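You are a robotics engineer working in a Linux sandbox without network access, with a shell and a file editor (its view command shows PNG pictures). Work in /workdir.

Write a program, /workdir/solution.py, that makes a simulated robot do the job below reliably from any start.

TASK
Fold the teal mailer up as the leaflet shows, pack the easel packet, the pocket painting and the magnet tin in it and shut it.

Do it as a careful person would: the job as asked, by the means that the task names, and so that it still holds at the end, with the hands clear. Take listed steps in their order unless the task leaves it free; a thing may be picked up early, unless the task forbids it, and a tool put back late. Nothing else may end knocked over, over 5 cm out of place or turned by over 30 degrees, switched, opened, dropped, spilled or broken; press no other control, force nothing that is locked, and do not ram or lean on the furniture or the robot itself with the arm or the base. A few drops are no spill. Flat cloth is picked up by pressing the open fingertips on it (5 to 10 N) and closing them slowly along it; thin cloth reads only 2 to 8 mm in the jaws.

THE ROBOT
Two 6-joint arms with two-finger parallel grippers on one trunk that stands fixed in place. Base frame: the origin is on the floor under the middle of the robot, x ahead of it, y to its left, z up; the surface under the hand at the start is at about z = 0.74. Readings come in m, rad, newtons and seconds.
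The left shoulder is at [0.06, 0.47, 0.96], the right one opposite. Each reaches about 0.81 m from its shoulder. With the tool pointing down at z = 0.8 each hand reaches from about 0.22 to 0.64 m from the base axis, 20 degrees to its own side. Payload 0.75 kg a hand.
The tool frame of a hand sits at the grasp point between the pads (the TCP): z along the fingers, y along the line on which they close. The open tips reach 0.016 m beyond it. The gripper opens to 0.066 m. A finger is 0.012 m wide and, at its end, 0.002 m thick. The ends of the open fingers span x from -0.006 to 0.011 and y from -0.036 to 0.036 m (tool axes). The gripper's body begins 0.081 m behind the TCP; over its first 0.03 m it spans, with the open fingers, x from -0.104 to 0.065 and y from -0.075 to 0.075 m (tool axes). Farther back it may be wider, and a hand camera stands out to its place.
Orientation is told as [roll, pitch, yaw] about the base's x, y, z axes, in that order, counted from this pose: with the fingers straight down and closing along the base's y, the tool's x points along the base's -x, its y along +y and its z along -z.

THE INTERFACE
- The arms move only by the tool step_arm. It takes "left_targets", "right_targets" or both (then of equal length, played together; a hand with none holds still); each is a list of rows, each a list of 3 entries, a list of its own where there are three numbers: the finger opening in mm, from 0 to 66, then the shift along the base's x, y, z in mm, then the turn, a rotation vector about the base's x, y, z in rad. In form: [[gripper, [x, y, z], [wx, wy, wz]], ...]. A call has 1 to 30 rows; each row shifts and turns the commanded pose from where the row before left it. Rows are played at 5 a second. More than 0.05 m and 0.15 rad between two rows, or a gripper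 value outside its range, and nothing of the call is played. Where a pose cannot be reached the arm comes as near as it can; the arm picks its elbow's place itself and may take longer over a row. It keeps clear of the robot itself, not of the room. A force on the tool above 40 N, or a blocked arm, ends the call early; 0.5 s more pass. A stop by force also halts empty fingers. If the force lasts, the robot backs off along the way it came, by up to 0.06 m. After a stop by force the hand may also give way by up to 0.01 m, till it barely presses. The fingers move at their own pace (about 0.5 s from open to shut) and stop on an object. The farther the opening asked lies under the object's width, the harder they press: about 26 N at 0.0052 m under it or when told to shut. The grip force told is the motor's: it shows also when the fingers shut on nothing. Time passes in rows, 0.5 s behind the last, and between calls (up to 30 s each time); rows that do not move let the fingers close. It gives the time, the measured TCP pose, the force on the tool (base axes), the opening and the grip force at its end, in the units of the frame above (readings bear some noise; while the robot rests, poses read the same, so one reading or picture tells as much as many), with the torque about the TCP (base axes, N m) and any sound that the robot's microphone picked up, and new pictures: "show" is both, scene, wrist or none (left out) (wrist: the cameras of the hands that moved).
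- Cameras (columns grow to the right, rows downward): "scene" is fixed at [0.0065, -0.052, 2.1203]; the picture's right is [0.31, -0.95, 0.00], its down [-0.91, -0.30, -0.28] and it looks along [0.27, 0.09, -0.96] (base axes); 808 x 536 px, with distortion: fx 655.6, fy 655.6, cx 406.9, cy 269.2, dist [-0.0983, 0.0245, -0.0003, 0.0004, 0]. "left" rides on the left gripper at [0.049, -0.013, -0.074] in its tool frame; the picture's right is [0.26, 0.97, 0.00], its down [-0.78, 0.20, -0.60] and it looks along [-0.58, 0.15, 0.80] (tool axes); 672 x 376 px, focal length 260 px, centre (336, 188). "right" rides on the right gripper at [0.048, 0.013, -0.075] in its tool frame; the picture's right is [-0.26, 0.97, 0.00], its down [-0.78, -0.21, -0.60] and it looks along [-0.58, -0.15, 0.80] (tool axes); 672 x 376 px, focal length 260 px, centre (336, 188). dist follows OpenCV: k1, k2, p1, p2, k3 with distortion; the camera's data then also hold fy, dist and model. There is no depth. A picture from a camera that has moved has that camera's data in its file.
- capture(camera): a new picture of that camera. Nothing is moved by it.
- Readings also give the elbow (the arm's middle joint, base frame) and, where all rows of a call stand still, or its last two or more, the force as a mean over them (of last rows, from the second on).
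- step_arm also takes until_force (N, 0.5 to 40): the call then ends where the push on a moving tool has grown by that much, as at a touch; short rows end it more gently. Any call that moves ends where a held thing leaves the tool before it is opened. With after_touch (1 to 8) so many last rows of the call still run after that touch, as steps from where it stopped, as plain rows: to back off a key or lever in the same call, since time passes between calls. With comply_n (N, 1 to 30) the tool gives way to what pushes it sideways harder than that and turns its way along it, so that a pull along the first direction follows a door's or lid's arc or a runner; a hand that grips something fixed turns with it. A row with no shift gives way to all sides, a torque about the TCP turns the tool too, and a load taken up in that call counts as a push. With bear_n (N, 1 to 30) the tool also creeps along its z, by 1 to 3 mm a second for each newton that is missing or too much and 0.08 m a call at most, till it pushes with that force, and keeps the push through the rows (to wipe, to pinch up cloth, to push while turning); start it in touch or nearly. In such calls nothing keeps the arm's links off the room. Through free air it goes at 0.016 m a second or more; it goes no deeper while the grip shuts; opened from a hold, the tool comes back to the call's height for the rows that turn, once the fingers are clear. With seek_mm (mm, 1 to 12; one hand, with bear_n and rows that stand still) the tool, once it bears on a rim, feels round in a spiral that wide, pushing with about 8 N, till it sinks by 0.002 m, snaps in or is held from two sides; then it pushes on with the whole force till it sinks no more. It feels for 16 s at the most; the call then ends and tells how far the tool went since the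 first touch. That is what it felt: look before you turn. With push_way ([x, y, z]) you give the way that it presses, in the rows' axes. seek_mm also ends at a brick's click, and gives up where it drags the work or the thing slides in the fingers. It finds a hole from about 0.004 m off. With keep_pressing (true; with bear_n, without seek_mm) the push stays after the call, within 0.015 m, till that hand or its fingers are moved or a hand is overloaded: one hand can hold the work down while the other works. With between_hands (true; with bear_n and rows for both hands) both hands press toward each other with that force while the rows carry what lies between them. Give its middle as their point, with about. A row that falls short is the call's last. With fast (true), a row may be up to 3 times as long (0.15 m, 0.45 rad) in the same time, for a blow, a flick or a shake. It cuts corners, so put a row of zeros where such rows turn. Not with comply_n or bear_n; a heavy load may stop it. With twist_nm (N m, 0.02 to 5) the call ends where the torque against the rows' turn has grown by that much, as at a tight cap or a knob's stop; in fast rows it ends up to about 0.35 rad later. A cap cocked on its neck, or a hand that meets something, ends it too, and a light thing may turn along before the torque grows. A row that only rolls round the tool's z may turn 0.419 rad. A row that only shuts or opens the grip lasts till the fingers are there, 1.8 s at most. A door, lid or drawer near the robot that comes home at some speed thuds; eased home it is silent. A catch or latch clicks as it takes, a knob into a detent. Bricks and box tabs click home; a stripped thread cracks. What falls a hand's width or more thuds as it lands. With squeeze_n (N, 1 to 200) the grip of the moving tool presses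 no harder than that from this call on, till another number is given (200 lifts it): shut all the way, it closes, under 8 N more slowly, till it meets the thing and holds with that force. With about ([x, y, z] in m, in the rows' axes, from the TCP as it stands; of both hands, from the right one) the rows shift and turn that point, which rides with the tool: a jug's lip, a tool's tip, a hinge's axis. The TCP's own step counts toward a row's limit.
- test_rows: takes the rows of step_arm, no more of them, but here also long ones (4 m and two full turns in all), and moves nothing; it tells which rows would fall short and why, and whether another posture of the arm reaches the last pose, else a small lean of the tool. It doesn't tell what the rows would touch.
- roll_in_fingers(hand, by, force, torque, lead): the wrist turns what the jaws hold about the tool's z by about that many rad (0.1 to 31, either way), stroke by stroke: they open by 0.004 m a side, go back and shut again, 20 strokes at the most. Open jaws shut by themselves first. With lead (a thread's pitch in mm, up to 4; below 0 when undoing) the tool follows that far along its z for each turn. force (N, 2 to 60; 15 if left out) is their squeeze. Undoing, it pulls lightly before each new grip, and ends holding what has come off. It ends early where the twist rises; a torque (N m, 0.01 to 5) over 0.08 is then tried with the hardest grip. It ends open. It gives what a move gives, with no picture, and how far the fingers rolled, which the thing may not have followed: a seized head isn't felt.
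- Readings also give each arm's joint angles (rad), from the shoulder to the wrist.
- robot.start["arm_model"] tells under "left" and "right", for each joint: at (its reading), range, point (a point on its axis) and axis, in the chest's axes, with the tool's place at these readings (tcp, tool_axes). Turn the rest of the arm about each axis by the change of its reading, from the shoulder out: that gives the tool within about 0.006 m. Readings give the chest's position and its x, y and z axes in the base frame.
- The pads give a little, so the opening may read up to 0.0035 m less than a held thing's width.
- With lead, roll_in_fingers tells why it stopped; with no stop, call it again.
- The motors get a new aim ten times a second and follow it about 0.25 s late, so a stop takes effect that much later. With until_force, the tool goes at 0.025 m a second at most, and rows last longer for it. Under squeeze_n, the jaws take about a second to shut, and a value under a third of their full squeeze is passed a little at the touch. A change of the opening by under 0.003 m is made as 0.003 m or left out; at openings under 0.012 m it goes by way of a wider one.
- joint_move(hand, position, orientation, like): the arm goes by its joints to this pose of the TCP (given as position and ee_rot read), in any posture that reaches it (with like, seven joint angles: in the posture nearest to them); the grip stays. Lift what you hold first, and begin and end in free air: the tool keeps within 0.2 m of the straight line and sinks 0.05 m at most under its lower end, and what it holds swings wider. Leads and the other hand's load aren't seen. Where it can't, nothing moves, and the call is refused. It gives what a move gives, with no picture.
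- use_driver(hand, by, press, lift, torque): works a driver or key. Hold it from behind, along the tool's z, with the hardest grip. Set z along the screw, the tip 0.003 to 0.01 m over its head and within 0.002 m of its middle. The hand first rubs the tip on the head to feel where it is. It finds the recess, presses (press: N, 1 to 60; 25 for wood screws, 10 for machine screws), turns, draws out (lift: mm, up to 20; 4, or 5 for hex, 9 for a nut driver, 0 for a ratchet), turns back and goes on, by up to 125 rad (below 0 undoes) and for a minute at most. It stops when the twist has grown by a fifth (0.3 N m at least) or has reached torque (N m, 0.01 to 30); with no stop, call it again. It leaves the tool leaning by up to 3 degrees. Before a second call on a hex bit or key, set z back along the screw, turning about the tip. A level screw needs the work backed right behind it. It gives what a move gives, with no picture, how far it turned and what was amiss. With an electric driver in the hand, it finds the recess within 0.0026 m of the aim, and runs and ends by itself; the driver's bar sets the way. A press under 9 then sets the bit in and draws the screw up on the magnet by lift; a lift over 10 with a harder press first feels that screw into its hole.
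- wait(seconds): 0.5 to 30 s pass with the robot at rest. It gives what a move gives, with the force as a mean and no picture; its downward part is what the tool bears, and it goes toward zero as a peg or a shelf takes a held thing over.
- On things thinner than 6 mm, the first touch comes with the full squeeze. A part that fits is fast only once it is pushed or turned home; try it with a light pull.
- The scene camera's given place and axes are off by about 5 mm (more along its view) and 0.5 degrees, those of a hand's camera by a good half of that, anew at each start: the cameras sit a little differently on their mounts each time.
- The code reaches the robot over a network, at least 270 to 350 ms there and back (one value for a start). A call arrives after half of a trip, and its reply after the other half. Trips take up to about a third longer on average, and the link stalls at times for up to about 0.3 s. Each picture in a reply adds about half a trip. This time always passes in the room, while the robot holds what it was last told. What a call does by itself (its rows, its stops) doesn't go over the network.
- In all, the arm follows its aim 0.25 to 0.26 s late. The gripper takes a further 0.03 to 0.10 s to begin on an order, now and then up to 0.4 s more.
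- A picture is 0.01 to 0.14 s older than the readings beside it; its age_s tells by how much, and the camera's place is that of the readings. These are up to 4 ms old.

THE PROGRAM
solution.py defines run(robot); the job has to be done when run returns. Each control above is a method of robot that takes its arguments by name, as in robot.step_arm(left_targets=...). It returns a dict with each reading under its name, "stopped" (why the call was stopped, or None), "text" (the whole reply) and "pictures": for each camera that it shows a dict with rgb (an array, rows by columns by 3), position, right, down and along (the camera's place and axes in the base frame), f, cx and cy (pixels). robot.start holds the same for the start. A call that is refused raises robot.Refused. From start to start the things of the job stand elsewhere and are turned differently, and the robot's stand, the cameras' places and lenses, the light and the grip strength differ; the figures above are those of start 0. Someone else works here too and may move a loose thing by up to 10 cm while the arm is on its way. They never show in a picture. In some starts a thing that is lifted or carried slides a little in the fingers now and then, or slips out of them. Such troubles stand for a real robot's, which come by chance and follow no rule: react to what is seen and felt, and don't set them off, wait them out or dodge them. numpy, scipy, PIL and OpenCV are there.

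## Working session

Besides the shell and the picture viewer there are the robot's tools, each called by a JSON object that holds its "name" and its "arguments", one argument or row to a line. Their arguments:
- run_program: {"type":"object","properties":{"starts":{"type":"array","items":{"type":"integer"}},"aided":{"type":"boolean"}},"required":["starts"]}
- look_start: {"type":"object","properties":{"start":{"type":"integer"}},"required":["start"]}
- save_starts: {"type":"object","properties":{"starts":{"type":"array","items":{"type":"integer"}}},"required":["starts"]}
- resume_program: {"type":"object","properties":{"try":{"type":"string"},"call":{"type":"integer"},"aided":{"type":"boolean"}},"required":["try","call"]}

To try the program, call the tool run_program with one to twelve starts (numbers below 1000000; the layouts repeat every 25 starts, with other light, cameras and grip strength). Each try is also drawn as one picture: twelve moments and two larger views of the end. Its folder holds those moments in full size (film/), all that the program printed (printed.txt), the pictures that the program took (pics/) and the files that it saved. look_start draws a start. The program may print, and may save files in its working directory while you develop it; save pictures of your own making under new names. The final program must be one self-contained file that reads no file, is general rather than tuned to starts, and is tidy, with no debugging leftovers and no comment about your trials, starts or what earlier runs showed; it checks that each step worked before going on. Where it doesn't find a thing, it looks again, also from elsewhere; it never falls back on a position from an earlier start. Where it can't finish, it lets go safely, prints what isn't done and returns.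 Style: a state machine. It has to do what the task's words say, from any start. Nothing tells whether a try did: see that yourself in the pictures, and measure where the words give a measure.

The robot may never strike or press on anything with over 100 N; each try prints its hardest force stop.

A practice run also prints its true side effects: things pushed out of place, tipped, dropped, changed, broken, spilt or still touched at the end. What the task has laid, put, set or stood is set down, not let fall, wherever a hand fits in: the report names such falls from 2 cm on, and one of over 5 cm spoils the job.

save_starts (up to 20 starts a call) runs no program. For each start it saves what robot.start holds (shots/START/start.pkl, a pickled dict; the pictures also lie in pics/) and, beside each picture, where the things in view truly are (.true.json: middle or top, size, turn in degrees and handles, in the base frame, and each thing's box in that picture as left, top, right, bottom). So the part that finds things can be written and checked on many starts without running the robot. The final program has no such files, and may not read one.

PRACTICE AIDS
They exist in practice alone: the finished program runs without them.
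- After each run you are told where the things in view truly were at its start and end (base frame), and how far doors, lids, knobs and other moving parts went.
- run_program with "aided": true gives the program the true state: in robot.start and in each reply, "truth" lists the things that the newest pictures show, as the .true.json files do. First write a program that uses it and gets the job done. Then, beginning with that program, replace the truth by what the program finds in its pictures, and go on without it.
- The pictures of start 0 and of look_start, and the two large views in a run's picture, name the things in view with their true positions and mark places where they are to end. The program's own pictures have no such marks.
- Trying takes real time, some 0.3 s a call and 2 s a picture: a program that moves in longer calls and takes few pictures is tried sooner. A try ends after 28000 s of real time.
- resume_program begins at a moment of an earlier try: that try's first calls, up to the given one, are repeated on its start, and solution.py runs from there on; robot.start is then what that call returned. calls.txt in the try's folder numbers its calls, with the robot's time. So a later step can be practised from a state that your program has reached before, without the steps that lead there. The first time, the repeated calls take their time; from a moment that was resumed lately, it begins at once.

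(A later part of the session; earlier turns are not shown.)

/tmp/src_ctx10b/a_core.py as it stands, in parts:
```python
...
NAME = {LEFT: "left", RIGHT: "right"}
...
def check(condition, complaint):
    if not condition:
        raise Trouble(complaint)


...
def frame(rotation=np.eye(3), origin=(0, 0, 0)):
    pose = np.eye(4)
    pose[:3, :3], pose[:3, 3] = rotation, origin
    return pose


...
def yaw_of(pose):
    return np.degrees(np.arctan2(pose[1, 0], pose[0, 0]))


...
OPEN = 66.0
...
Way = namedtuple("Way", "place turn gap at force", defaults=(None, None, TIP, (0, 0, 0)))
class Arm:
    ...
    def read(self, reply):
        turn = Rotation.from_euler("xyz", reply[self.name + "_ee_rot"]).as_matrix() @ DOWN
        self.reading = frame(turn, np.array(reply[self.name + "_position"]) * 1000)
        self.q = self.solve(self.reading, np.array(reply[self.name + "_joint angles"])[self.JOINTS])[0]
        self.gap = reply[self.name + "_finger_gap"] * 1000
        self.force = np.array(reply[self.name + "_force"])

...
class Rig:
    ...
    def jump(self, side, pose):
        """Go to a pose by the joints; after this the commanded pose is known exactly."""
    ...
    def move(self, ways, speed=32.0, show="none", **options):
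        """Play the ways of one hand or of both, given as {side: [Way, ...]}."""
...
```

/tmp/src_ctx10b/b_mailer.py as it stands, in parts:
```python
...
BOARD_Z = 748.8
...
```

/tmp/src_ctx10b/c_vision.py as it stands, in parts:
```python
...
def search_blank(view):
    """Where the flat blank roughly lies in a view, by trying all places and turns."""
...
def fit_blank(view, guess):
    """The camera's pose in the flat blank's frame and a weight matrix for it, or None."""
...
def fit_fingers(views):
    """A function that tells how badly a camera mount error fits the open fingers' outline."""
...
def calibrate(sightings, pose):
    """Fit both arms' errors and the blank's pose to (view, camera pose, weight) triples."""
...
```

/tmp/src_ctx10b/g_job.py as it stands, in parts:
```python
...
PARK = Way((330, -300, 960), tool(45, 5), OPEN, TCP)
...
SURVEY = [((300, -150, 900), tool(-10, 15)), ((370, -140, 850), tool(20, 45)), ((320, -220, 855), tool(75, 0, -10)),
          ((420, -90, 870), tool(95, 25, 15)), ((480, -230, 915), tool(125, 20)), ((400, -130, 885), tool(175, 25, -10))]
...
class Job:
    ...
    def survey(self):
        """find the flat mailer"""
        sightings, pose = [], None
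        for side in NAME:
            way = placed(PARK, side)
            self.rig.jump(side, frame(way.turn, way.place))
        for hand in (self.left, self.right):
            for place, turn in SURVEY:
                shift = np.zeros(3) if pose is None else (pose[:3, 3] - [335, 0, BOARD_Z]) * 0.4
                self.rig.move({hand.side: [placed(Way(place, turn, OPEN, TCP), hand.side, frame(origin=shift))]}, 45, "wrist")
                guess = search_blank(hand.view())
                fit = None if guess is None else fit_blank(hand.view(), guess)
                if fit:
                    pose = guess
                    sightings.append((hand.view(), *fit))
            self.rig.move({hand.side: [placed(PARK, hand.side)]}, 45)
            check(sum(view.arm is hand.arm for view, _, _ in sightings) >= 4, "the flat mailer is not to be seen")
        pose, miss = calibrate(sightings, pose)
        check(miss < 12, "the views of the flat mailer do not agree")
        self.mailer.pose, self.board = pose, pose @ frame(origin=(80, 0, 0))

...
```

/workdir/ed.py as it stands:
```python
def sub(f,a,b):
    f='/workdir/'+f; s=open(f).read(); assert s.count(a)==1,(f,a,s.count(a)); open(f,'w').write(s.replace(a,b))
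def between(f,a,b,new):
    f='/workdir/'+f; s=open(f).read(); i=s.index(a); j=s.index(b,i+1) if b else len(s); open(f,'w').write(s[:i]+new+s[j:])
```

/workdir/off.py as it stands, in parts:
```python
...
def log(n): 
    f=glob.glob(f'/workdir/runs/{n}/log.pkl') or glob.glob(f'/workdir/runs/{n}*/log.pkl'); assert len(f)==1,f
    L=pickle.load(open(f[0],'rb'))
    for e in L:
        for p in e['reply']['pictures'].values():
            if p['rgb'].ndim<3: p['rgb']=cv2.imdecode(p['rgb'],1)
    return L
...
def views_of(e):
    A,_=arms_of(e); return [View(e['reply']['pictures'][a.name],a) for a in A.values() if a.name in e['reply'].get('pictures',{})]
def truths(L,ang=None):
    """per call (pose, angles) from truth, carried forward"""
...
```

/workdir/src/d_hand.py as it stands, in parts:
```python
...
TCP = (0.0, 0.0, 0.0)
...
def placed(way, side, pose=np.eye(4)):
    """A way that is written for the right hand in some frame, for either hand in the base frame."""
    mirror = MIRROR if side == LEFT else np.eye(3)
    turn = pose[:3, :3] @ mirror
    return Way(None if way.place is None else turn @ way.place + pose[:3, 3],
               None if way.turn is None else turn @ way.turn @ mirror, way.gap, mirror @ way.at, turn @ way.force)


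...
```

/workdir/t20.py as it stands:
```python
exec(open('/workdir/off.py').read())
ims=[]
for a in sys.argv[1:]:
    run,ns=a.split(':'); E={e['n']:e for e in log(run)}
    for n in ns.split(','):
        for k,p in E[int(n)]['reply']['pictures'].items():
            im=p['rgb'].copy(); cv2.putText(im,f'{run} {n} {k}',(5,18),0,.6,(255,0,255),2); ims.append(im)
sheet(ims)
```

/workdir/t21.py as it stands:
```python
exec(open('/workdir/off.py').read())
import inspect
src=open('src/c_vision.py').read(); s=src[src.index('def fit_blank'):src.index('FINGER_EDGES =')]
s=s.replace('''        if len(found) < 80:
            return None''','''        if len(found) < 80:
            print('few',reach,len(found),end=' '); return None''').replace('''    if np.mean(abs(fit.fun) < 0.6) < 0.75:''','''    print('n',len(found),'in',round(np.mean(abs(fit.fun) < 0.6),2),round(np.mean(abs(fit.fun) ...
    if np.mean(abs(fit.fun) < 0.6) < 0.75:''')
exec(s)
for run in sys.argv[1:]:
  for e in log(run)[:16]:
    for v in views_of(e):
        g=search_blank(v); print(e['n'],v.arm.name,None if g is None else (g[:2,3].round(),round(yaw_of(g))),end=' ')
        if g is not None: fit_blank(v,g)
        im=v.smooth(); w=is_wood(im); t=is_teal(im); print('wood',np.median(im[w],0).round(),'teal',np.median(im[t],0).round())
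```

```bash
cd /workdir; sed -n 1,200p src/c_vision.py
```

```text
# ----------------------------------------------------------------- cameras

class View:
    """A picture of a hand's camera, with the arm's state when it was taken."""

    def __init__(self, picture, arm):
        self.arm, self.q, self.gap = arm, arm.q, arm.gap
        self.rgb, self.f = picture["rgb"], picture["f"]
        self.centre = np.array([picture["cx"], picture["cy"]]) - 0.5
        axes = spin(spin_of(np.array([picture[key] for key in ("right", "down", "along")]).T))
        self.mount = inverse(arm.reading) @ frame(axes, np.array(picture["position"]) * 1000)

    def pose(self, errors=None):
        errors = self.arm.errors if errors is None else errors
        return self.arm.true_pose(self.q, errors) @ self.mount @ nudge(errors[12:])

    def pixels(self, points):
        """The pixels of points that are given in the camera's frame."""
        return points[..., :2] / np.maximum(points[..., 2:], 1.0) * self.f + self.centre

    def smooth(self):
        return cv2.GaussianBlur(self.rgb.astype(np.float32), (0, 0), 0.7)


def sample(image, pixels):
    pixels = np.clip(pixels, -9, 9999).astype(np.float32)
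    return cv2.remap(image, pixels[..., 0], pixels[..., 1], cv2.INTER_LINEAR)


def is_teal(rgb):
    red, green, blue = rgb[..., 0], rgb[..., 1], rgb[..., 2]
    return np.minimum(green, blue * 1.25) - red > 0.09 * (red + green + blue + 15)


def is_wood(rgb):
    red, green, blue = rgb[..., 0], rgb[..., 1], rgb[..., 2]
    return (red - blue > 0.07 * (red + green + blue + 15)) & (red > 55)


def is_bare(rgb):
    """Wood, cut card or anything else that is light and plainly not the mailer's face."""
    return is_wood(rgb) | ((rgb[..., 0] > 120) & (rgb[..., 0] > 0.85 * rgb[..., 1]))


def blank_edges(step=3.0):
    """Points along the flat blank's outline and its outward normals there."""
    points, normals = [], []
    for a, b in zip(BLANK, np.roll(BLANK, -1, 0)):
        length, along = np.linalg.norm(b - a), unit(b - a)
        for distance in np.arange(2.5, length - 2.5, step) if length > 8 else ():
            points.append(a + along * distance)
            normals.append((along[1], -along[0], 0))
    return np.array(points), np.array(normals)


def search_blank(view):
    """Where the flat blank roughly lies in a view, by trying all places and turns."""
    cell, corner = 5.0, np.array([-200.0, -700.0])
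    x, y = np.meshgrid(np.arange(240) * cell + corner[0], np.arange(280) * cell + corner[1], indexing="ij")
    rgb = sample(view.smooth(), view.pixels(carry(inverse(view.pose()), np.dstack([x, y, 0 * x + BOARD_Z]))))
    votes = is_teal(rgb).astype(np.float32) - is_wood(rgb)
    best = (0.0, None)
    for yaw in range(-30, 31, 2):
        shape = np.zeros((131, 131), np.float32)
        outline = BLANK @ rz(yaw)[:2, :2].T / cell + 65
        cv2.fillPoly(shape, [np.round(outline[:, ::-1] * 16).astype(np.int32)], 1.0, shift=4)
        _, score, _, (column, row) = cv2.minMaxLoc(cv2.matchTemplate(votes, shape / shape.sum(), cv2.TM_CCORR))
        if score > best[0]:
            best = (score, frame(rz(yaw), [*(corner + cell * (np.array([row, column]) + 65)), BOARD_Z]))
    return best[1] if best[0] > 0.15 else None


def fit_blank(view, guess):
    """The camera's pose in the flat blank's frame and a weight matrix for it, or None."""
    points, normals = blank_edges()
    image, camera = view.smooth(), inverse(guess) @ view.pose()
    for reach in (20, 14, 8, 4, 3):
        facing = ((camera[:2, 3] - points) * normals[:, :2]).sum(1) > 0
        edge = np.c_[points, np.where(facing, 0, CARD)]
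        seen = carry(inverse(camera), edge)
        pixels = view.pixels(seen)
        along = unit(view.pixels(carry(inverse(camera), edge + np.cross([0, 0, 0.1], normals))) - pixels)
        across = np.c_[-along[:, 1], along[:, 0]]
        offsets = np.arange(-reach - 5, reach + 5.1, 0.5)
        rgb = sample(image, pixels[:, None] + across[:, None] * offsets[:, None])
        teal, wood, slope = is_teal(rgb), is_wood(rgb), np.gradient(rgb[..., 0], axis=1)
        score = slope[:, 10:-10] * (teal[:, :-20] | teal[:, 5:-15]) * (wood[:, 15:-5] & wood[:, 18:-2])
        found = np.flatnonzero((score.max(1) > 3) & (seen[:, 2] > 30))
        if len(found) < 80:
            return None
        near = score[found].argmax(1)[:, None] + np.arange(7, 14)
        weight = np.maximum(slope[found[:, None], near], 0) ** 2
        hits = pixels[found] + across[found] * ((offsets[near] * weight).sum(1) / weight.sum(1))[:, None]

        def misses(six):
            moved = view.pixels(carry(inverse(nudge(six)), seen[found]))
            return np.r_[((moved - hits) * across[found]).sum(1), six * reach * np.repeat([0.01, 0.035], 3)]

        fit = least_squares(misses, np.zeros(6), loss="cauchy", f_scale=max(0.4, reach / 6), max_nfev=15)
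        camera = camera @ nudge(fit.x)
    if np.mean(abs(fit.fun) < 0.6) < 0.75:
        return None
    spread = np.linalg.inv(fit.jac.T @ fit.jac) * 0.25 + np.diag(np.repeat([0.3, 0.1], 3) ** 2)
    return camera, np.linalg.cholesky(np.linalg.inv(spread)).T


FINGER_EDGES = np.array([[(14.1, 14.7, -12.9), (8.3, 2.1, 16.3)], [(7.4, 0, 16), (-1.4, 0, 16)],
                         [(-1.4, 0, 16), (-18.3, 4.7, -30.3)]])


def fit_fingers(views):
    """A function that tells how badly a camera mount error fits the open fingers' outline."""
    view = views[0]
    image = cv2.GaussianBlur(np.percentile([v.rgb[..., 1] for v in views], 80, axis=0).astype(np.float32), (0, 0), 1)
    runs = np.repeat(FINGER_EDGES[:, 1] - FINGER_EDGES[:, 0], 10, 0)
    points = np.repeat(FINGER_EDGES[:, 0], 10, 0) + runs * np.tile(np.linspace(0.1, 0.9, 10), 3)[:, None]
    points = points + [0, view.gap / 2, 0]
    points, runs = np.r_[points, points * [1, -1, 1]], np.r_[runs, runs * [-1, 1, -1]]

    def project(six, what=points):
        return view.pixels(carry(inverse(view.mount @ nudge(six)), what))

    def misses(six):
        return ((project(six) - hits) * across).sum(1)

    shift = np.zeros(3)
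    for reach in (25, 16, 8, 4, 3):
        six = np.r_[shift, 0, 0, 0]
        along = unit(project(six, points + runs * 0.01) - project(six))
        across, offsets = np.c_[-along[:, 1], along[:, 0]], np.arange(-reach, reach, 0.25)
        slope = np.gradient(np.log(sample(image, project(six)[:, None] + across[:, None] * offsets[:, None]) + 60), axis=1)
        hits = project(six) + across * offsets[slope.argmax(1)][:, None]
        shift = least_squares(lambda s: misses(np.r_[s, 0, 0, 0]), shift, loss="cauchy", f_scale=reach / 4).x
    return misses


def calibrate(sightings, pose):
    """Fit both arms' errors and the blank's pose to (view, camera pose, weight) triples."""
    arms = {view.arm.side: view.arm for view, _, _ in sightings}
    fingers = {side: fit_fingers([v for v, _, _ in sightings if v.arm.side == side]) for side in arms}
    spread = np.array([0.7, 0.4, 0.4, 2, 2, 4, 2, 2, 2, 0.25, 0.25, 0.25, 3, 3, 3, 0.25, 0.25, 0.25])

    def unpack(x):
        return pose @ nudge([x[0], x[1], 0, 0, 0, x[2]]), dict(zip(arms, x[3:].reshape(-1, 18) * spread))

    def misses(x):
        blank, errors = unpack(x)
        parts = [share * weight @ nudge_of(inverse(blank @ camera) @ view.pose(errors[view.arm.side]))
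                 for share, (view, camera, weight) in zip(trust, sightings)]
        return np.concatenate(parts + [fingers[side](errors[side][12:]) * 0.3 for side in arms] + [x[3:]])

    x, trust = np.zeros(3 + 18 * len(arms)), np.ones(len(sightings))
    for _ in range(3):
        fit = least_squares(misses, x, x_scale=100.0, max_nfev=4)
        x, off = fit.x, np.linalg.norm(fit.fun[:6 * len(trust)].reshape(-1, 6), axis=1) / trust
        trust = np.minimum(1.0, 6.0 / off)
    blank, errors = unpack(x)
    for side, arm in arms.items():
        arm.errors = errors[side]
    return blank, np.median(off)


# ------------------------------------------------- tracking the folded card

def map_panels():
    """An image of the flat blank, 2 pixels a mm, that holds each panel's number."""
    image = np.full((1300, 1300), -1, np.float32)
    for index, panel in enumerate(PANELS.values()):
        cv2.fillPoly(image, [np.round((panel.outline * 2 + 650) * 16).astype(np.int32)], index, shift=4)
    return image


def trace_rims(step=4.0):
    """Points round each panel: its number, the point, the outward normal and whether the card is cut there."""
    rims = []
    for index, (name, panel) in enumerate(PANELS.items()):
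        joined = [i for i, other in enumerate(PANELS) if other == panel.parent or PANELS[other].parent == name]
        for a, b in zip(panel.outline, np.roll(panel.outline, -1, 0)):
            length, along = np.linalg.norm(b - a), unit(b - a)
            for distance in np.arange(2.5, length - 2, step):
                point, normal = a + along * distance, np.array([along[1], -along[0]])
                column, row = ((point + normal) * 2 + 650.5).astype(int)
                cut = PANEL_MAP[row, column] not in joined
                rims.append((index, [*(point + normal * (0 if cut else 1)), 0], [*normal, 0], cut))
    return [np.array(column) for column in zip(*rims)]


def hangs_on(name, other):
    return name is not None and (name == other or hangs_on(PANELS[name].parent, other))


PANEL_MAP = map_panels()
RIMS = trace_rims()
CREASES = list(PANELS)[1:]
LID = list(PANELS).index("lid")
CORNERS = [np.array(column) for column in zip(*[(index, (*corner, CARD / 2, 1)) for index, panel in enumerate(PANELS.values())
                                                for corner in panel.outline])]
MOVED_BY = np.array([[hangs_on(name, crease) for crease in CREASES] for name in PANELS])
```

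```bash
cd /workdir; python t21.py 065_start46; ls runs | tail -30
```

```text
3 left (array([290., 120.]), 4) n 220 in 0.98 0.98 wood [188. 178. 140.] teal [ 67. 152. 162.]
4 left (array([310., 100.]), 4) n 178 in 0.98 0.99 wood [219. 208. 165.] teal [ 86. 189. 201.]
5 left (array([295., 110.]), 4) n 231 in 0.99 1.0 wood [206. 196. 156.] teal [ 75. 167. 177.]
6 left (array([270.,  85.]), 4) n 161 in 0.98 0.99 wood [204. 194. 155.] teal [ 68. 155. 165.]
7 left (array([285.,  95.]), 2) n 328 in 0.94 0.97 wood [177. 168. 133.] teal [ 62. 139. 147.]
8 left (array([240.,  85.]), 14) n 164 in 0.95 0.98 wood [210. 201. 160.] teal [ 75. 165. 175.]
10 right (array([275., 125.]), 4) n 135 in 0.94 0.97 wood [192. 167. 129.] teal [ 75. 151. 155.]
11 right (array([670., 145.]), -4) few 20 5 wood [190. 165. 125.] teal [ 65. 134. 137.]
12 right (array([260., 120.]), 10) n 276 in 0.99 1.0 wood [183. 159. 122.] teal [ 71. 144. 147.]
13 right (array([235.,   5.]), 30) few 4 79 wood [191. 166. 126.] teal [ 69. 141. 144.]
14 right (array([160.,  35.]), 2) n 91 in 0.35 0.44 wood [194. 169. 130.] teal [ 63. 129. 132.]
15 right (array([275.,  90.]), 4) n 244 in 0.97 0.99 wood [229. 201. 156.] teal [ 83. 167. 171.]
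058_start10
058_start16
058_start19
058_start20
058_start24
058_start25
058_start3
058_start34
058_start36
058_start38
058_start39
058_start40
059_start25
060_start25
061_start25
062_start25
063_start34
064_start34
065_start42
065_start43
065_start46
065_start47
065_start48
065_start50
065_start52
065_start54
065_start56
065_start57
065_start58
065_start62
```

```bash
cd /workdir; sed -n 75,302p src/a_core.py
```

```text
    pose[:3, :3], pose[:3, 3] = rotation, origin
    return pose


def inverse(pose):
    return frame(pose[:3, :3].T, -pose[:3, :3].T @ pose[:3, 3])


def carry(pose, points):
    return np.asarray(points, float) @ pose[:3, :3].T + pose[:3, 3]


def nudge(six):
    """A small motion: three shifts in mm and a rotation vector in degrees."""
    return frame(spin(np.radians(six[3:])), six[:3])


def nudge_of(pose):
    return np.r_[pose[:3, 3], np.degrees(spin_of(pose[:3, :3]))]


def yaw_of(pose):
    return np.degrees(np.arctan2(pose[1, 0], pose[0, 0]))


DOWN = np.diag([-1.0, 1.0, -1.0])


def tool(yaw=0.0, out=0.0, back=0.0):
    """The right tool pointing down, turned by yaw, then leaning out and away from the robot."""
    return ry(back) @ rx(out) @ rz(yaw) @ DOWN


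# -------------------------------------------------------------------- arms

TIP = (3.0, 0.0, 16.0)
OPEN = 66.0

# A place for the tool's point `at`, the tool's turn, the finger gap and the force to exert.
Way = namedtuple("Way", "place turn gap at force", defaults=(None, None, TIP, (0, 0, 0)))


class Arm:
    """Kinematics of one arm, with its calibration and the state of its command."""

    JOINTS = [0, 1, 3, 4, 5, 6]
    PLAY = np.radians([0.2, 0.78, 0.6, 0.24, 0.2, 0.38])
    SAG = np.radians([0.0, 0.15, 0.17, 1.3, 0.4, 0.0])
    STIFFNESS = np.array([66.0, 300.0, 250.0, 40.0, 75.0, 14.0])

    def __init__(self, side, start):
        self.side, self.name = side, NAME[side]
        model = start["arm_model"][self.name]
        chest = np.array(start["chest position"]) * 1000
        self.axes = unit(np.array(model["axis"])[self.JOINTS])
        self.points = np.array(model["point"])[self.JOINTS] * 1000 + chest
        self.zero = np.array(model["at"])[self.JOINTS]
        self.range = np.array(model["range"])[self.JOINTS]
        self.end = frame(spin(spin_of(np.array(model["tool_axes"]).T)), np.array(model["tcp"]) * 1000 + chest)
        self.errors = np.zeros(18)
        self.read(start)
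        self.rest_at(self.q)
        self.gap_aimed = OPEN

    def rest_at(self, q):
        self.aimed, self.command = q, self.chain(q - self.sag(q))[0]
        self.slack, self.load = np.zeros(6), np.zeros(3)

    def read(self, reply):
        turn = Rotation.from_euler("xyz", reply[self.name + "_ee_rot"]).as_matrix() @ DOWN
        self.reading = frame(turn, np.array(reply[self.name + "_position"]) * 1000)
        self.q = self.solve(self.reading, np.array(reply[self.name + "_joint angles"])[self.JOINTS])[0]
        self.gap = reply[self.name + "_finger_gap"] * 1000
        self.force = np.array(reply[self.name + "_force"])

    def chain(self, q):
        """The tool's pose as the motors tell it, and a point and the axis of each joint."""
        turn, shift, points, axes = np.eye(3), np.zeros(3), [], []
        for point, axis, angle in zip(self.points, self.axes, q - self.zero):
            points.append(turn @ point + shift)
            axes.append(turn @ axis)
            turn = turn @ spin(axis * angle)
            shift = points[-1] - turn @ point
        return frame(turn, shift) @ self.end, np.array(points), np.array(axes)

    def solve(self, pose, q):
        """The joint angles near q for a pose, and by how much they miss it."""
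        for _ in range(25):
            now, points, axes = self.chain(q)
            miss = np.r_[pose[:3, 3] - now[:3, 3], 200 * spin_of(pose[:3, :3] @ now[:3, :3].T)]
            if np.linalg.norm(miss) < 0.02:
                break
            jac = np.r_[np.cross(axes, now[:3, 3] - points).T, 200 * axes.T]
            step = np.linalg.solve(jac.T @ jac + 9 * np.eye(6), jac.T @ miss)
            q = q + step * min(1.0, 0.4 / (abs(step).max() + 1e-9))
        return q, np.linalg.norm(miss)

    def sag(self, q):
        """How far the links' weight pulls each joint off its command."""
        pose, p, axes = self.chain(q)
        masses = [(1, 0.79, 0.3 * p[1] + 0.7 * p[2]), (2, 0.32, (p[2] + p[3]) / 2), (3, 0.41, (p[3] + p[4]) / 2),
                  (4, 0.115, (p[4] + p[5]) / 2), (5, 0.59, carry(pose, (-24, 0, -91)))]
        torque = np.zeros(6)
        for last, mass, centre in masses:
            lever = (centre - p[:last + 1]) * mass * 0.00981
            torque[:last + 1] += axes[:last + 1, 1] * lever[:, 0] - axes[:last + 1, 0] * lever[:, 1]
        return torque * self.SAG

    def stand(self, errors):
        foot = frame(origin=self.points[1])
        return foot @ nudge(errors[6:12]) @ inverse(foot)

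    def true_pose(self, q=None, errors=None):
        errors = self.errors if errors is None else errors
        return self.stand(errors) @ self.chain((self.q if q is None else q) + np.radians(errors[:6]))[0]

    def joints_for(self, pose, q):
        """The joint angles near q for a pose; at the end of the wrist's range the tool rolls a little less."""
        q, miss = self.solve(inverse(self.stand(self.errors)) @ pose, q + np.radians(self.errors[:6]))
        q = q - np.radians(self.errors[:6])
        q[5] += np.clip(np.clip(q[5], *self.range[5] * 0.975) - q[5], -0.2, 0.2)
        if miss > 0.5 or q[2] < 0.42 or (q < self.range[:, 0] + 0.03).any() or (q > self.range[:, 1] - 0.03).any():
            raise Trouble(f"a pose is out of the {self.name} arm's reach")
        return q

    def posture(self, pose):
        """The joint angles for a pose with the tool roughly down, or None."""
        reach = pose[:3, 3] - self.points[1]
        heading = np.arctan2(reach[1], reach[0])
        roll = (heading - np.arctan2(-pose[1, 0], -pose[0, 0]) + np.pi) % (2 * np.pi) - np.pi
        try:
            return self.joints_for(pose, np.array([-self.side * heading, 0.3, 1.5, 0.0, 1.3, -self.side * roll]))
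        except Trouble:
            return None

    def course(self, ways, speed):
        """Cut ways into steps: (joint angles, finger gap, force, the point that exerts it)."""
        steps, q, gap, load = [], self.aimed, self.gap_aimed, self.load
        pose = self.true_pose(q)
        for way in ways:
            at, turn = np.array(way.at, float), pose[:3, :3]
            begin = carry(pose, at)
            shift = np.zeros(3) if way.place is None else way.place - begin
            swing = np.zeros(3) if way.turn is None else spin_of(way.turn @ turn.T)
            gap = gap if way.gap is None else way.gap
            count = int(max(np.linalg.norm(shift) / speed, np.linalg.norm(swing) / 0.115)) + 1
            for part in np.arange(1, count + 1) / count:
                now = spin(swing * part) @ turn
                pose = frame(now, begin + shift * part - now @ at)
                q = self.joints_for(pose, q)
                steps.append((q, gap, load + (way.force - load) * part, at))
            load = np.array(way.force, float)
        return steps

    def row(self, q, gap, load, at):
        """The row for one step, led ahead of the joints' friction, sag and give."""
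        self.slack = np.clip(self.slack + (q - self.aimed) / 0.001, -1, 1)
        pose, points, axes = self.chain(q)
        give = np.cross(axes, carry(pose, at) - points) @ load / 1000 / self.STIFFNESS
        command = self.chain(q - self.sag(q) + self.slack * self.PLAY + give)[0]
        shift = command[:3, 3] - self.command[:3, 3]
        swing = spin_of(command[:3, :3] @ self.command[:3, :3].T)
        shift *= min(1.0, 49.5 / (np.linalg.norm(shift) + 1e-9))
        swing *= min(1.0, 0.149 / (np.linalg.norm(swing) + 1e-9))
        self.command = frame(spin(swing) @ self.command[:3, :3], self.command[:3, 3] + shift)
        self.aimed, self.gap_aimed, self.load = q, gap, load
        return [float(gap), shift.tolist(), swing.tolist()]


class Rig:
    """Both arms, moved along ways that are given in the base frame."""

    def __init__(self, robot):
        self.robot, self.reply, self.clicks = robot, robot.start, 0
        self.arms = {side: Arm(side, robot.start) for side in NAME}

    def call(self, control, **arguments):
        try:
            self.reply = getattr(self.robot, control)(**arguments)
        except self.robot.Refused as refusal:
            raise Trouble(f"{control} was refused: {refusal}")
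        for arm in self.arms.values():
            arm.read(self.reply)
        self.clicks += sum(line.count("click") for line in self.reply["text"].splitlines() if line.startswith("heard"))
        return self.reply

    def jump(self, side, pose):
        """Go to a pose by the joints; after this the commanded pose is known exactly."""
        arm = self.arms[side]
        q = arm.course([Way(pose[:3, 3], pose[:3, :3], at=(0, 0, 0))], 40)[-1][0]
        command = arm.chain(q - arm.sag(q))[0]
        self.call("joint_move", hand=arm.name, position=(command[:3, 3] / 1000).tolist(),
                  orientation=Rotation.from_matrix(command[:3, :3] @ DOWN).as_euler("xyz").tolist(),
                  like=np.insert(q, 2, 0.0).tolist())
        arm.rest_at(q)

    def regain(self, moving):
        """A stop resets the commands of both arms: set them anew, and let a hand that holds the card press on."""
        holds = {}
        for side, arm in self.arms.items():
            if side not in moving and arm.load.any():
                aimed = arm.true_pose(arm.aimed)
                holds[side] = [Way(carry(aimed, TIP), aimed[:3, :3], force=arm.load * [0, 0, share]) for share in (0.5, 1)]
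            arm.rest_at(arm.q)
            with suppress(Trouble):
                self.jump(side, arm.true_pose())
        if holds:
            self.move(holds)

    def move(self, ways, speed=32.0, show="none", **options):
        """Play the ways of one hand or of both, given as {side: [Way, ...]}."""
        courses = {self.arms[side]: self.arms[side].course(ways[side], speed) for side in ways}
        length = max(map(len, courses.values()))
        for first in range(0, length, 30):
            rows, before = {arm.name + "_targets": [] for arm in courses}, []
            for i in range(first, min(first + 30, length)):
                before.append({arm: (arm.command, arm.aimed, arm.load) for arm in courses})
                for arm, steps in courses.items():
                    rows[arm.name + "_targets"].append(arm.row(*steps[min(i, len(steps) - 1)]))
            reply = self.call("step_arm", show=show if first + 30 >= length else "none", **rows, **options)
            if reply["stopped"]:
                self.regain(ways)
                raise (Slip if "left the tool" in reply["stopped"] else Trouble)(f"a move ended early: {reply['stopped']}")
            short = re.search(r"out of reach.*?row (\d+)", reply["text"])
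            if short:
                for arm, state in before[int(short[1]) - 1].items():
                    arm.command, arm.aimed, arm.load = state
                raise Trouble("a move fell short")
```

```bash
cd /workdir; cat > /tmp/e.py <<'EOF'
exec(open('/workdir/ed.py').read())
between('src/g_job.py','''        sightings, pose = [], None
''','''        check(miss < 12, "the views''','''        views, fits, pose = [], {}, None
        for side in NAME:
            way = placed(PARK, side)
            self.rig.jump(side, frame(way.turn, way.place))
        for hand in (self.left, self.right):
            for place, turn in SURVEY:
                shift = np.zeros(3) if pose is None else (pose[:3, 3] - [335, 0, BOARD_Z]) * 0.4
                self.rig.move({hand.side: [placed(Way(place, turn, OPEN, TCP), hand.side, frame(origin=shift))]}, 45, "wrist")
                view = hand.view()
                views.append(view)
                guess = search_blank(view)
                fit = None if guess is None else fit_blank(view, guess)
                if fit:
                    pose, fits[view] = guess, fit
            self.rig.move({hand.side: [placed(PARK, hand.side)]}, 45)
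        for needed in (1, 2, 4):
            check(all(sum(view.arm is arm for view in fits) >= needed for arm in self.rig.arms.values()),
                  "the flat mailer is not to be seen")
            pose, miss = calibrate(fits, pose)
            if len(fits) == len(views):
                break
            fits = {view: fit for view, fit in ((view, fit_blank(view, pose)) for view in views) if fit}
''')
sub('src/c_vision.py','''def calibrate(sightings, pose):
    """Fit both arms' errors and the blank's pose to (view, camera pose, weight) triples."""
    arms = {view.arm.side: view.arm for view, _, _ in sightings}
    fingers = {side: fit_fingers([v for v, _, _ in sightings if v.arm.side == side]) for side in arms}
''','''def calibrate(fits, pose):
    """Fit both arms' errors and the blank's pose to views, each with what fit_blank found in it."""
    arms = {view.arm.side: view.arm for view in fits}
    fingers = {side: fit_fingers([view for view in fits if view.arm is arm]) for side, arm in arms.items()}
''')
sub('src/c_vision.py','for share, (view, camera, weight) in zip(trust, sightings)]','for share, (view, (camera, weight)) in zip(trust, fits.items())]')
sub('src/c_vision.py','np.ones(len(sightings))','np.ones(len(fits))')
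EOF
cat ed.py; python /tmp/e.py; sed -n '/def survey/,/def clear_space/p' src/g_job.py
cat > t23.py <<'EOF'
exec(open('/workdir/off.py').read())
for run in sys.argv[1:]:
    L=log(run); A=None; views=[]
    for e in L[:16]:
        for v in views_of(e):
            A=A or {}; v.arm=A.setdefault(v.arm.side,v.arm); views.append(v)
    fits={}
    for v in views:
        g=search_blank(v); f=None if g is None else fit_blank(v,g)
        if f: pose,fits[v]=g,f
    if 'few' in run or len(sys.argv)>2:
        ks=list(fits); fits={k:fits[k] for k in (ks[0],ks[-1])}
    for needed in (1,2,4):
        t=time.time(); pose,miss=calibrate(fits,pose); print(run,len(fits),pose[:3,3],yaw_of(pose),miss,time.time()-t)
        if len(fits)==len(views): break
        fits = {view: fit for view, fit in ((view, fit_blank(view, pose)) for view in views) if fit}
    print(truths(L)[10][0][:3,3], [a.errors[:6] for a in A.values()])
EOF
python t23.py 065_start46; python t23.py 065_start46 065_start42
```

```text
def sub(f,a,b):
    f='/workdir/'+f; s=open(f).read(); assert s.count(a)==1,(f,a,s.count(a)); open(f,'w').write(s.replace(a,b))
def between(f,a,b,new):
    f='/workdir/'+f; s=open(f).read(); i=s.index(a); j=s.index(b,i+1) if b else len(s); open(f,'w').write(s[:i]+new+s[j:])
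    def survey(self):
        """find the flat mailer"""
        views, fits, pose = [], {}, None
        for side in NAME:
            way = placed(PARK, side)
            self.rig.jump(side, frame(way.turn, way.place))
        for hand in (self.left, self.right):
            for place, turn in SURVEY:
                shift = np.zeros(3) if pose is None else (pose[:3, 3] - [335, 0, BOARD_Z]) * 0.4
                self.rig.move({hand.side: [placed(Way(place, turn, OPEN, TCP), hand.side, frame(origin=shift))]}, 45, "wrist")
                view = hand.view()
                views.append(view)
                guess = search_blank(view)
                fit = None if guess is None else fit_blank(view, guess)
                if fit:
                    pose, fits[view] = guess, fit
            self.rig.move({hand.side: [placed(PARK, hand.side)]}, 45)
        for needed in (1, 2, 4):
            check(all(sum(view.arm is arm for view in fits) >= needed for arm in self.rig.arms.values()),
                  "the flat mailer is not to be seen")
            pose, miss = calibrate(fits, pose)
            if len(fits) == len(views):
                break
            fits = {view: fit for view, fit in ((view, fit_blank(view, pose)) for view in views) if fit}
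        check(miss < 12, "the views of the flat mailer do not agree")
        self.mailer.pose, self.board = pose, pose @ frame(origin=(80, 0, 0))

    def clear_space(self):
065_start46 9 [285.85 133.83 748.8 ] -0.09644905606583602 1.395853305187859 0.5140831470489502
065_start46 12 [286.04 133.43 748.8 ] -0.06037175463737948 1.6569901314778388 0.7342429161071777
[287.  128.  748.8] [array([ 0.45,  0.1 ,  0.44, -2.11, -0.31, -1.31]), array([-1.74, -0.19,  0.1 ,  7.04,  0.32,  0.34])]
065_start46 2 [292.71 139.75 748.8 ] -2.1231369608233073 0.321020524168448 0.18019819259643555
065_start46 12 [286.03 133.43 748.8 ] -0.060966799276066574 1.660701740923253 0.8842127323150635
[287.  128.  748.8] [array([ 0.45,  0.1 ,  0.44, -2.11, -0.31, -1.31]), array([-1.74, -0.19,  0.1 ,  7.04,  0.32,  0.34])]
065_start42 2 [379.98 124.65 748.8 ] 1.3358583885529913 0.0867045087499213 0.18155980110168457
065_start42 12 [377.35 126.37 748.8 ] 1.6519191500074033 1.4523722595762552 0.8109753131866455
[380.  126.  748.8] [array([ 0.14,  0.18,  0.48, -0.86,  0.24, -2.92]), array([ 0.06,  0.23, -0.17, -0.32,  0.84,  1.27])]
```

```bash
cd /workdir; cat dev.py 2>/dev/null | head -90; cat build.py; grep -n -B3 "not where" runs/065_start57/printed.txt | cut -c1-200| head -40; grep -n -B3 "not where" runs/065_start42/printed.txt | cut -c1-200| head -40
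```

```text
# ======================= development harness (not part of the final program)
import pickle, base64, zlib, traceback, sys
np.set_printoptions(suppress=True,linewidth=220,precision=1)
SH={'front wall':'F','back wall':'B','lid':'Lid','tuck flap':'T','left outer wall':'LO','left wall top':'LT','left inner wall':'LI','right outer wall':'RO','right wall top':'RT','right inner wall':'RI','left front ear':'LFe','left back ear':'LBe','right front ear':'RFe','right back ear':'RBe','left lid wing':'LW','right lid wing':'RW'}
DEV={'n':0,'log':[],'job':None,'quiet':False}
def I3(v): return '('+','.join(str(int(round(x))) for x in v)+')'
def truth_line(r):
    o=''
    for t in r.get('truth',[]):
        if t['name']=='teal mailer': o=f"M{I3(np.array(t['centre'][:2])*1000)}y{t['yaw']+90:.0f}"+(f" TILT{t['tilt']} " if t['tilt'] else ' ')+o
        if 'now' in t and abs(t['now']-DEV.setdefault('last',{}).get(t['name'],0))>1.4: o+=f"{SH[t['name'][12:]]}={t['now']:.0f} "; DEV['last'][t['name']]=t['now']
    return o
def step_name():
    f=sys._getframe(2); n='-'
    while f:
        if f.f_code.co_varnames[:1]==('hand',) or f.f_code.co_name in ('hold','back_off','find_things','look_over','withdraw'): n=f.f_code.co_name; break
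        f=f.f_back
    new=n!=DEV.get('step'); DEV['step']=n; return n if new else ''
_call=Rig.call
def dev_call(self,control,**a):
    DEV['n']+=1
    r=_call(self,control,**a); job=DEV['job']; s=''
    P=np.eye(4) if job.mailer.pose is None else inverse(job.mailer.pose)
    for side,arm in self.arms.items():
        if arm.name+'_targets' in a or a.get('hand')==arm.name:
            p=carry(P@arm.true_pose(),TIP); s+=f" {arm.name[0]}{I3(p)} e{I3(p-carry(P@arm.true_pose(arm.aimed),TIP))} F{I3(arm.force)} g{arm.gap:.1f}"
    ex=[l for l in r['text'].split('\n') if not l.startswith(('left_','right_','time','chest','left joints','right joints','stops so','picture')) and l.strip()]
    if not DEV['quiet'] or r['stopped']: print(DEV['n'],step_name()+s,'|',truth_line(r),ex or '')
    DEV['log'].append(dict(n=DEV['n'],control=control,args=a,reply={**r,'pictures':{k:{**p,'rgb':cv2.imencode('.png',p['rgb'])[1]} for k,p in r['pictures'].items()}},state=snapshot()))
    return r
Rig.call=dev_call
AB={k:''.join(w[0].upper() for w in k.split()) for k in CREASES}; AB.update(lid='Lid',flap='T')
_update=Mailer.update
def dev_update(self,views,guesses):
    if DEV.get('dry'):
        self.angles.update({k:v[0] for k,v in guesses.items()}); return 0
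    DEV['log'][-1]['update']=(self.pose,dict(self.angles),set(self.locked),guesses)
    try: return _update(self,views,guesses)
    finally:
        a=self.angles; T={t['name'][12:]:t['now'] for t in DEV['job'].rig.reply.get('truth',[]) if 'now' in t}
        def tr(c): return next((f"[{v:.0f}]" for k,v in T.items() if SH[k].upper()==AB[c].upper() and abs(v-a[c])>3),'')
        q=np.mean([Sight(v).misfit(stacked(self.pose,a)) for v in views])
        print('   see',I3(self.pose[:2,3])+f"y{yaw_of(self.pose):.0f}",*[f"{AB[c]}={a[c]:.0f}"+tr(c) for c in CREASES if c in guesses or tr(c)],f'misfit {q:.2f}' if q>.15 else '')
Mailer.update=dev_update
_cal=calibrate
def calibrate(s,p):
    r=_cal(s,p); print('cal',len(s),f'miss {r[1]:.1f}',I3(r[0][:2,3])); return r
_find=find_thing
def find_thing(thing,view,plane,reach):
    if DEV.get('dry'): return 0.9,DEV['things'][thing.name]
    sc,P=_find(thing,view,plane,reach); t=[t for t in DEV['job'].rig.reply.get('truth',[]) if t['name']==thing.name]
    print(f"   find {thing.name[:6]} {sc:.2f}",I3(P[:3,3]-[0,0,BOARD_Z+8]),f"y{yaw_of(P):.0f}",*[f"[{I3(np.array(k['centre'])*1000-[0,0,BOARD_Z])} y{k['yaw']:.0f} t{k['tilt']}]" for k in t]); return sc,P
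def snapshot():
    job=DEV['job']
    return pickle.dumps(dict(n=DEV['n'],clicks=job.rig.clicks,job={**job.mailer.__dict__,**{k:v for k,v in job.__dict__.items() if k not in ('rig','mailer','left','right')}},arms={k:v.__dict__ for k,v in job.rig.arms.items()}))
def checkpoint(name):
    open(f'ck_{name}.pkl','wb').write(snapshot()); print('== checkpoint',name,'call',DEV['n'])
def wait(t): DEV['job'].rig.call('wait',seconds=t)
def _wrap(i,f):
    def g(job):
        if not job.troubles: checkpoint(f's{i}')
        print('--',f.__name__); f(job)
    g.__doc__=f.__doc__; return g
STATES=[(_wrap(i,f),c) for i,(f,c) in enumerate(STATES)]
def run(robot):
    if STATE is None: job=Job(robot)
    else:
        st=pickle.loads(zlib.decompress(base64.b64decode(STATE))); job=Job.__new__(Job); job.__dict__.update(dict(board=frame(origin=(413,-17,BOARD_Z)),places={},packed=0,troubles=0)); job.__dict__.update(st['job']); DEV['n']=st['n']
        job.mailer=Mailer()
        for k in job.mailer.__dict__: job.mailer.__dict__[k]=job.__dict__.pop(k,job.mailer.__dict__[k])
        job.rig=Rig.__new__(Rig); job.rig.robot=robot; job.rig.reply=robot.start; job.rig.arms={}; job.rig.clicks=st.get('clicks',0)
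        for k,d in st['arms'].items():
            job.rig.arms[k]=Arm.__new__(Arm); job.rig.arms[k].__dict__.update(d)
        job.left,job.right=(Hand(job.rig,job.mailer,s) for s in (LEFT,RIGHT))
    DEV['job']=job
    try: experiment(job,job.left,job.right)
    except Exception: print('CRASH',*[f'{f.name}:{f.line[:60]}' for f in traceback.extract_tb(sys.exc_info()[2])[-5:]],repr(sys.exc_info()[1]),sep='\n')
    if not DEV.get('dry'):
        checkpoint('end'); pickle.dump(DEV['log'],open('log.pkl','wb')); print(' '*2600+'.')
def truth(name):
    if DEV.get("dry"): return 50
    for t in DEV['job'].rig.reply.get('truth',[]):
        if SH.get(t['name'][12:])==name: return t['now']
# build.py exp.py [run_number checkpoint|call]  -> solution.py ;  build.py  -> final
import sys,glob,base64,zlib,pickle
def state(run,ck):
    d=glob.glob(f'runs/{run}') or glob.glob(f'runs/{run}*'); assert len(d)==1,d
    if ck.isdigit(): b=[e['state'] for e in pickle.load(open(d[0]+'/log.pkl','rb')) if e['n']==int(ck)][0]
    else: b=open(f'{d[0]}/ck_{ck}.pkl','rb').read()
    print('resume',d[0][5:],'call',pickle.loads(b)['n']); return b
if __name__=='__main__':
    src=''.join(open(f).read() for f in sorted(glob.glob('src/*.py')))
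    if len(sys.argv)>1:
        st=base64.b64encode(zlib.compress(state(*sys.argv[2:4]))).decode() if len(sys.argv)>2 else None
        src+=open('dev.py').read()+f'STATE={st!r}\n'+open(sys.argv[1]).read()
    compile(src,'solution.py','exec'); open('solution.py','w').write(src)
28-   find easel  0.90 (511,-345,8) y120 [(507,-342,8) y120 t0]
29-18 pick l(48,322,72) e(0,0,-1) F(-3,2,0) g65.9 | M(335,-22)y1  
30-   find pocket 0.56 (383,300,8) y-100 [(376,300,8) y-100 t0]
31:Trouble in the step 'make room for the work': the pocket painting is not where it was seen.
--
47-   find easel  0.96 (511,-345,8) y120 [(507,-342,8) y120 t0]
48-28 pick l(46,325,70) e(-2,2,-3) F(1,0,2) g65.9 | M(335,-22)y1  
49-   find pocket 0.59 (382,301,8) y-100 [(376,300,8) y-100 t0]
50:Trouble in the step 'make room for the work': the pocket painting is not where it was seen.
457-323 - r(-45,-183,141) e(0,-3,1) F(4,3,-1) g65.5 | M(373,-11)y4  
458-324 pick l(254,422,75) e(0,-2,2) F(-7,0,1) g66.0 | M(373,-11)y4  
459-   find pocket 0.53 (593,430,8) y85 [(598,428,8) y85 t0]
460:Trouble in the step 'pack the magnet tin, the pocket painting and the easel packet': the pocket painting is not where it was seen.
--
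485-339 - r(-45,-182,140) e(0,-2,0) F(4,2,-2) g65.5 | M(373,-11)y4  
486-340 pick l(257,422,75) e(0,-1,2) F(-7,0,0) g66.0 | M(373,-11)y4  
487-   find pocket 0.52 (593,430,8) y85 [(598,428,8) y85 t0]
488:Trouble in the step 'pack the magnet tin, the pocket painting and the easel packet': the pocket painting is not where it was seen.
```

```bash
cd /workdir; python t20.py 065_start57:18 065_start42:324
```

```text
(no output)
```

View /workdir/v/a.png

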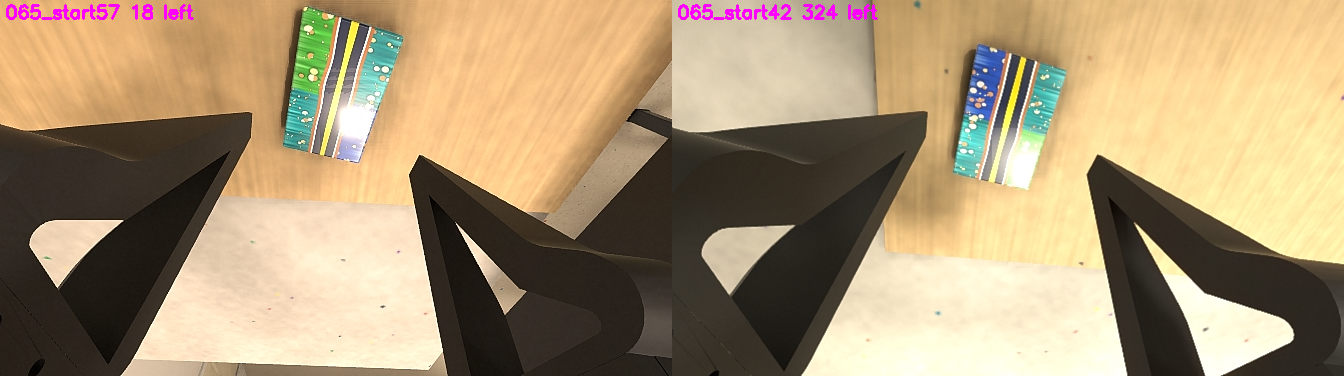

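```bash
cd /workdir; cat > t24.py <<'EOF'
import re,glob,sys,numpy as np,collections
D=collections.defaultdict(list)
for f in sum([glob.glob(f'runs/{r}_*/printed.txt') for r in sys.argv[1:]],[]):
    step=None
    for l in open(f):
        m=re.match(r'(\d+) ([a-z_]+) ',l)
        if m and m[2] not in('l','r'): step=m[2]
        m0=re.match(r'(\d+) ',l)
        if m0: n=m0[1]
        m=re.match(r'\s+find (\w+)\s+([\d.-]+) \((-?\d+),(-?\d+),(-?\d+)\) y(-?\d+)(?: \[\((-?\d+),(-?\d+),(-?\d+)\) y(-?\d+))?',l)
        if m:
            ok=m[7] is not None and np.hypot(int(m[3])-int(m[7]),int(m[4])-int(m[8]))<20
            D[m[1],step,ok].append((float(m[2]),f[5:-12]+':'+n))
for k in sorted(D):
    v=sorted(D[k]); s=[a for a,_ in v]; print(k,len(v),np.percentile(s,[0,5,50,95,100]).round(2), v[:3] if k[2] else v[-2:])
EOF
python t24.py 058 065 057 056
```

```text
('easel', 'find_things', np.False_) 313 [0.14 0.24 0.46 0.7  0.75] [(0.74, '057_start16:19'), (0.75, '057_start16:20')]
('easel', 'find_things', np.True_) 221 [0.66 0.74 0.88 0.96 0.98] [(0.66, '056_start16:17'), (0.69, '057_start16:17'), (0.7, '057_start16:18')]
('easel', 'lies_inside', np.False_) 5 [0.59 0.61 0.67 0.69 0.69] [(0.68, '065_start54:375'), (0.69, '058_start40:350')]
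('easel', 'lies_inside', np.True_) 68 [0.48 0.66 0.84 0.96 0.97] [(0.48, '057_start10:357'), (0.66, '058_start10:336'), (0.66, '058_start16:333')]
('easel', 'pack', np.False_) 1 [0.48 0.48 0.48 0.48 0.48] [(0.48, '056_start1:334')]
('easel', 'pack', np.True_) 83 [0.63 0.75 0.88 0.95 0.96] [(0.63, '065_start52:329'), (0.72, '057_start10:353'), (0.74, '058_start16:328')]
('easel', 'pick', np.False_) 8 [0.47 0.49 0.75 0.77 0.77] [(0.77, '058_start16:324'), (0.77, '065_start58:364')]
('easel', 'pick', np.True_) 268 [0.74 0.77 0.95 0.97 0.98] [(0.74, '065_start42:22'), (0.75, '058_start36:348'), (0.76, '058_start34:389')]
('magnet', 'find_things', np.False_) 252 [0.   0.   0.   0.45 0.66] [(0.66, '057_start20:51'), (0.66, '057_start20:63')]
('magnet', 'find_things', np.True_) 198 [0.24 0.87 1.   1.   1.  ] [(0.24, '058_start20:17'), (0.39, '057_start7:27'), (0.68, '065_start58:319')]
('magnet', 'lies_inside', np.False_) 2 [0. 0. 0. 0. 0.] [(0.0, '065_start58:296'), (0.0, '065_start58:316')]
('magnet', 'lies_inside', np.True_) 30 [0.96 0.97 0.98 0.99 0.99] [(0.96, '057_start12:325'), (0.97, '057_start33:291'), (0.97, '058_start38:308')]
('magnet', 'pack', np.True_) 88 [0.84 0.87 0.93 0.98 0.99] [(0.84, '065_start58:332'), (0.85, '065_start48:315'), (0.87, '057_start12:321')]
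('magnet', 'pick', np.False_) 2 [0.   0.   0.   0.01 0.01] [(0.0, '065_start58:306'), (0.01, '056_start1:281')]
('magnet', 'pick', np.True_) 232 [0.8  0.9  0.99 1.   1.  ] [(0.8, '057_start12:45'), (0.8, '057_start20:42'), (0.83, '065_start62:47')]
('pocket', 'find_things', np.False_) 347 [0.03 0.1  0.32 0.59 0.64] [(0.63, '056_start12:53'), (0.64, '056_start33:144')]
('pocket', 'find_things', np.True_) 205 [0.38 0.68 0.87 0.9  0.92] [(0.38, '065_start62:29'), (0.43, '065_start58:300'), (0.44, '065_start57:37')]
('pocket', 'lies_inside', np.False_) 4 [0.42 0.42 0.42 0.43 0.43] [(0.42, '065_start42:334'), (0.43, '065_start42:319')]
('pocket', 'lies_inside', np.True_) 50 [0.77 0.78 0.82 0.85 0.85] [(0.77, '058_start16:315'), (0.77, '065_start56:356'), (0.78, '058_start19:322')]
('pocket', 'pack', np.False_) 2 [0.65 0.65 0.7  0.74 0.74] [(0.65, '056_start33:350'), (0.74, '056_start16:325')]
('pocket', 'pack', np.True_) 83 [0.65 0.71 0.77 0.84 0.87] [(0.65, '056_start10:304'), (0.68, '056_start29:315'), (0.69, '056_start27:305')]
('pocket', 'pick', np.True_) 218 [0.52 0.7  0.83 0.86 0.89] [(0.52, '065_start42:340'), (0.53, '065_start42:324'), (0.56, '065_start57:18')]
```

```bash
cd /workdir; cat t22.py; python t22.py 058 065 2>&1 | cut -c1-190 | grep -i easel; sed -n 1,40p src/b_mailer.py
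```

```text
import pickle,glob,sys,numpy as np
for d in sorted(sum([glob.glob(f'runs/{a}*') for a in sys.argv[1:]],[])):
    L=pickle.load(open(d+'/log.pkl','rb')); P=open(d+'/printed.txt').read().split('\n'); out=''
    def rel(e,k):
        T={t['name']:t for t in e['reply'].get('truth',[])}
        if k not in T or 'teal mailer' not in T: return None
        m=T['teal mailer']; a=np.radians(m['yaw']+90); c=(np.array(T[k]['centre'])-m['centre'])*1000
        return np.array([c[0]*np.cos(a)+c[1]*np.sin(a),-c[0]*np.sin(a)+c[1]*np.cos(a),c[2],(T[k]['yaw']-m['yaw']+45)%90-45])
    E={e['n']:e for e in L}
    for l in P:
        if ' set_down ' in l:
            n=int(l.split()[0]); g=float(l.split(' g')[1].split()[0]); k='easel packet' if g<45 else 'pocket painting' if g<51.3 else 'magnet tin'
            a,b=rel(E[n],k),rel(E[n+2],k)
            if a is not None and b is not None and abs(a[1])<60:
                F=[x for x in P if x.startswith(f'{n+1} ')][0].split('F(')[1].split(')')[0].split(',')[2]
                out+=f" | {k[0]} {a[:3].round().astype(int)} d{(b-a)[[0,1,3]].round().astype(int)} F{F}"
    print(d[5:],' '.join(out.split()))


# ------------------------------------------------------------------ mailer

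BOARD_Z = 748.8
BOARD_SIZE = np.array([450.0, 820.0])
CARD = 2.9

Panel = namedtuple("Panel", "parent pivot axis outline")


def mirrored(half):
    """A whole outline from its left half, anticlockwise."""
    half = np.array(half, float)
    return np.r_[half, half[::-1] * [1, -1]]


def cut_panels():
    """The panels of the flat blank, each after the one that it hangs on."""
    panels = {
        "floor": Panel(None, (0, 0), (0, 1), mirrored([(54, 88.2), (-54, 88.2)])),
        "front": Panel("floor", (-54, 0), (0, 1), mirrored([(-54, 85), (-123, 85), (-123, 11.2), (-115, 8), (-112, 2)])),
        "back": Panel("floor", (54, 0), (0, -1), mirrored([(123, 85), (54, 85)])),
        "lid": Panel("back", (123, 0), (0, -1), mirrored([(228, 77), (123, 77)])),
        "flap": Panel("lid", (228, 0), (0, -1),
                      mirrored([(291.1, 52.3), (287.7, 63.2), (278.4, 70.8), (268.4, 72.6), (228, 72.5)])),
    }
    ear = np.array([(121.2, 85), (119.4, 110.6), (105.2, 135.2), (61, 135.2), (57.2, 131.5), (57.2, 85)])
    wing = [(222, 77), (200.4, 137.4), (170.3, 137.4), (150.3, 121.8), (136.9, 106.9), (129.8, 94.5), (124.9, 77)]
    inner = [(51.3, 164.2), (48.4, 231.8), (38, 231.8), (37, 234.8), (18, 234.8), (17, 231.8)]
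    inner += [(-x, y) for x, y in inner[::-1]]
    for side, name in NAME.items():
        for part, parent, pivot, outline in (
                ("front ear", "front", 85, ear[::-1] * [-1, 1]),
                ("back ear", "back", 85, ear),
                ("wing", "lid", 77, wing),
                ("outer", "floor", 88.2, [(55.5, 88.2), (55.5, 157.3), (-55.5, 157.3), (-55.5, 88.2)]),
                ("top", name + " outer", 157.3, [(51.5, 157.3), (51.3, 164.2), (-51.3, 164.2), (-51.5, 157.3)]),
                ("inner", name + " top", 164.2, inner)):
            outline = (np.array(outline, float) * [1, side])[::side]
```

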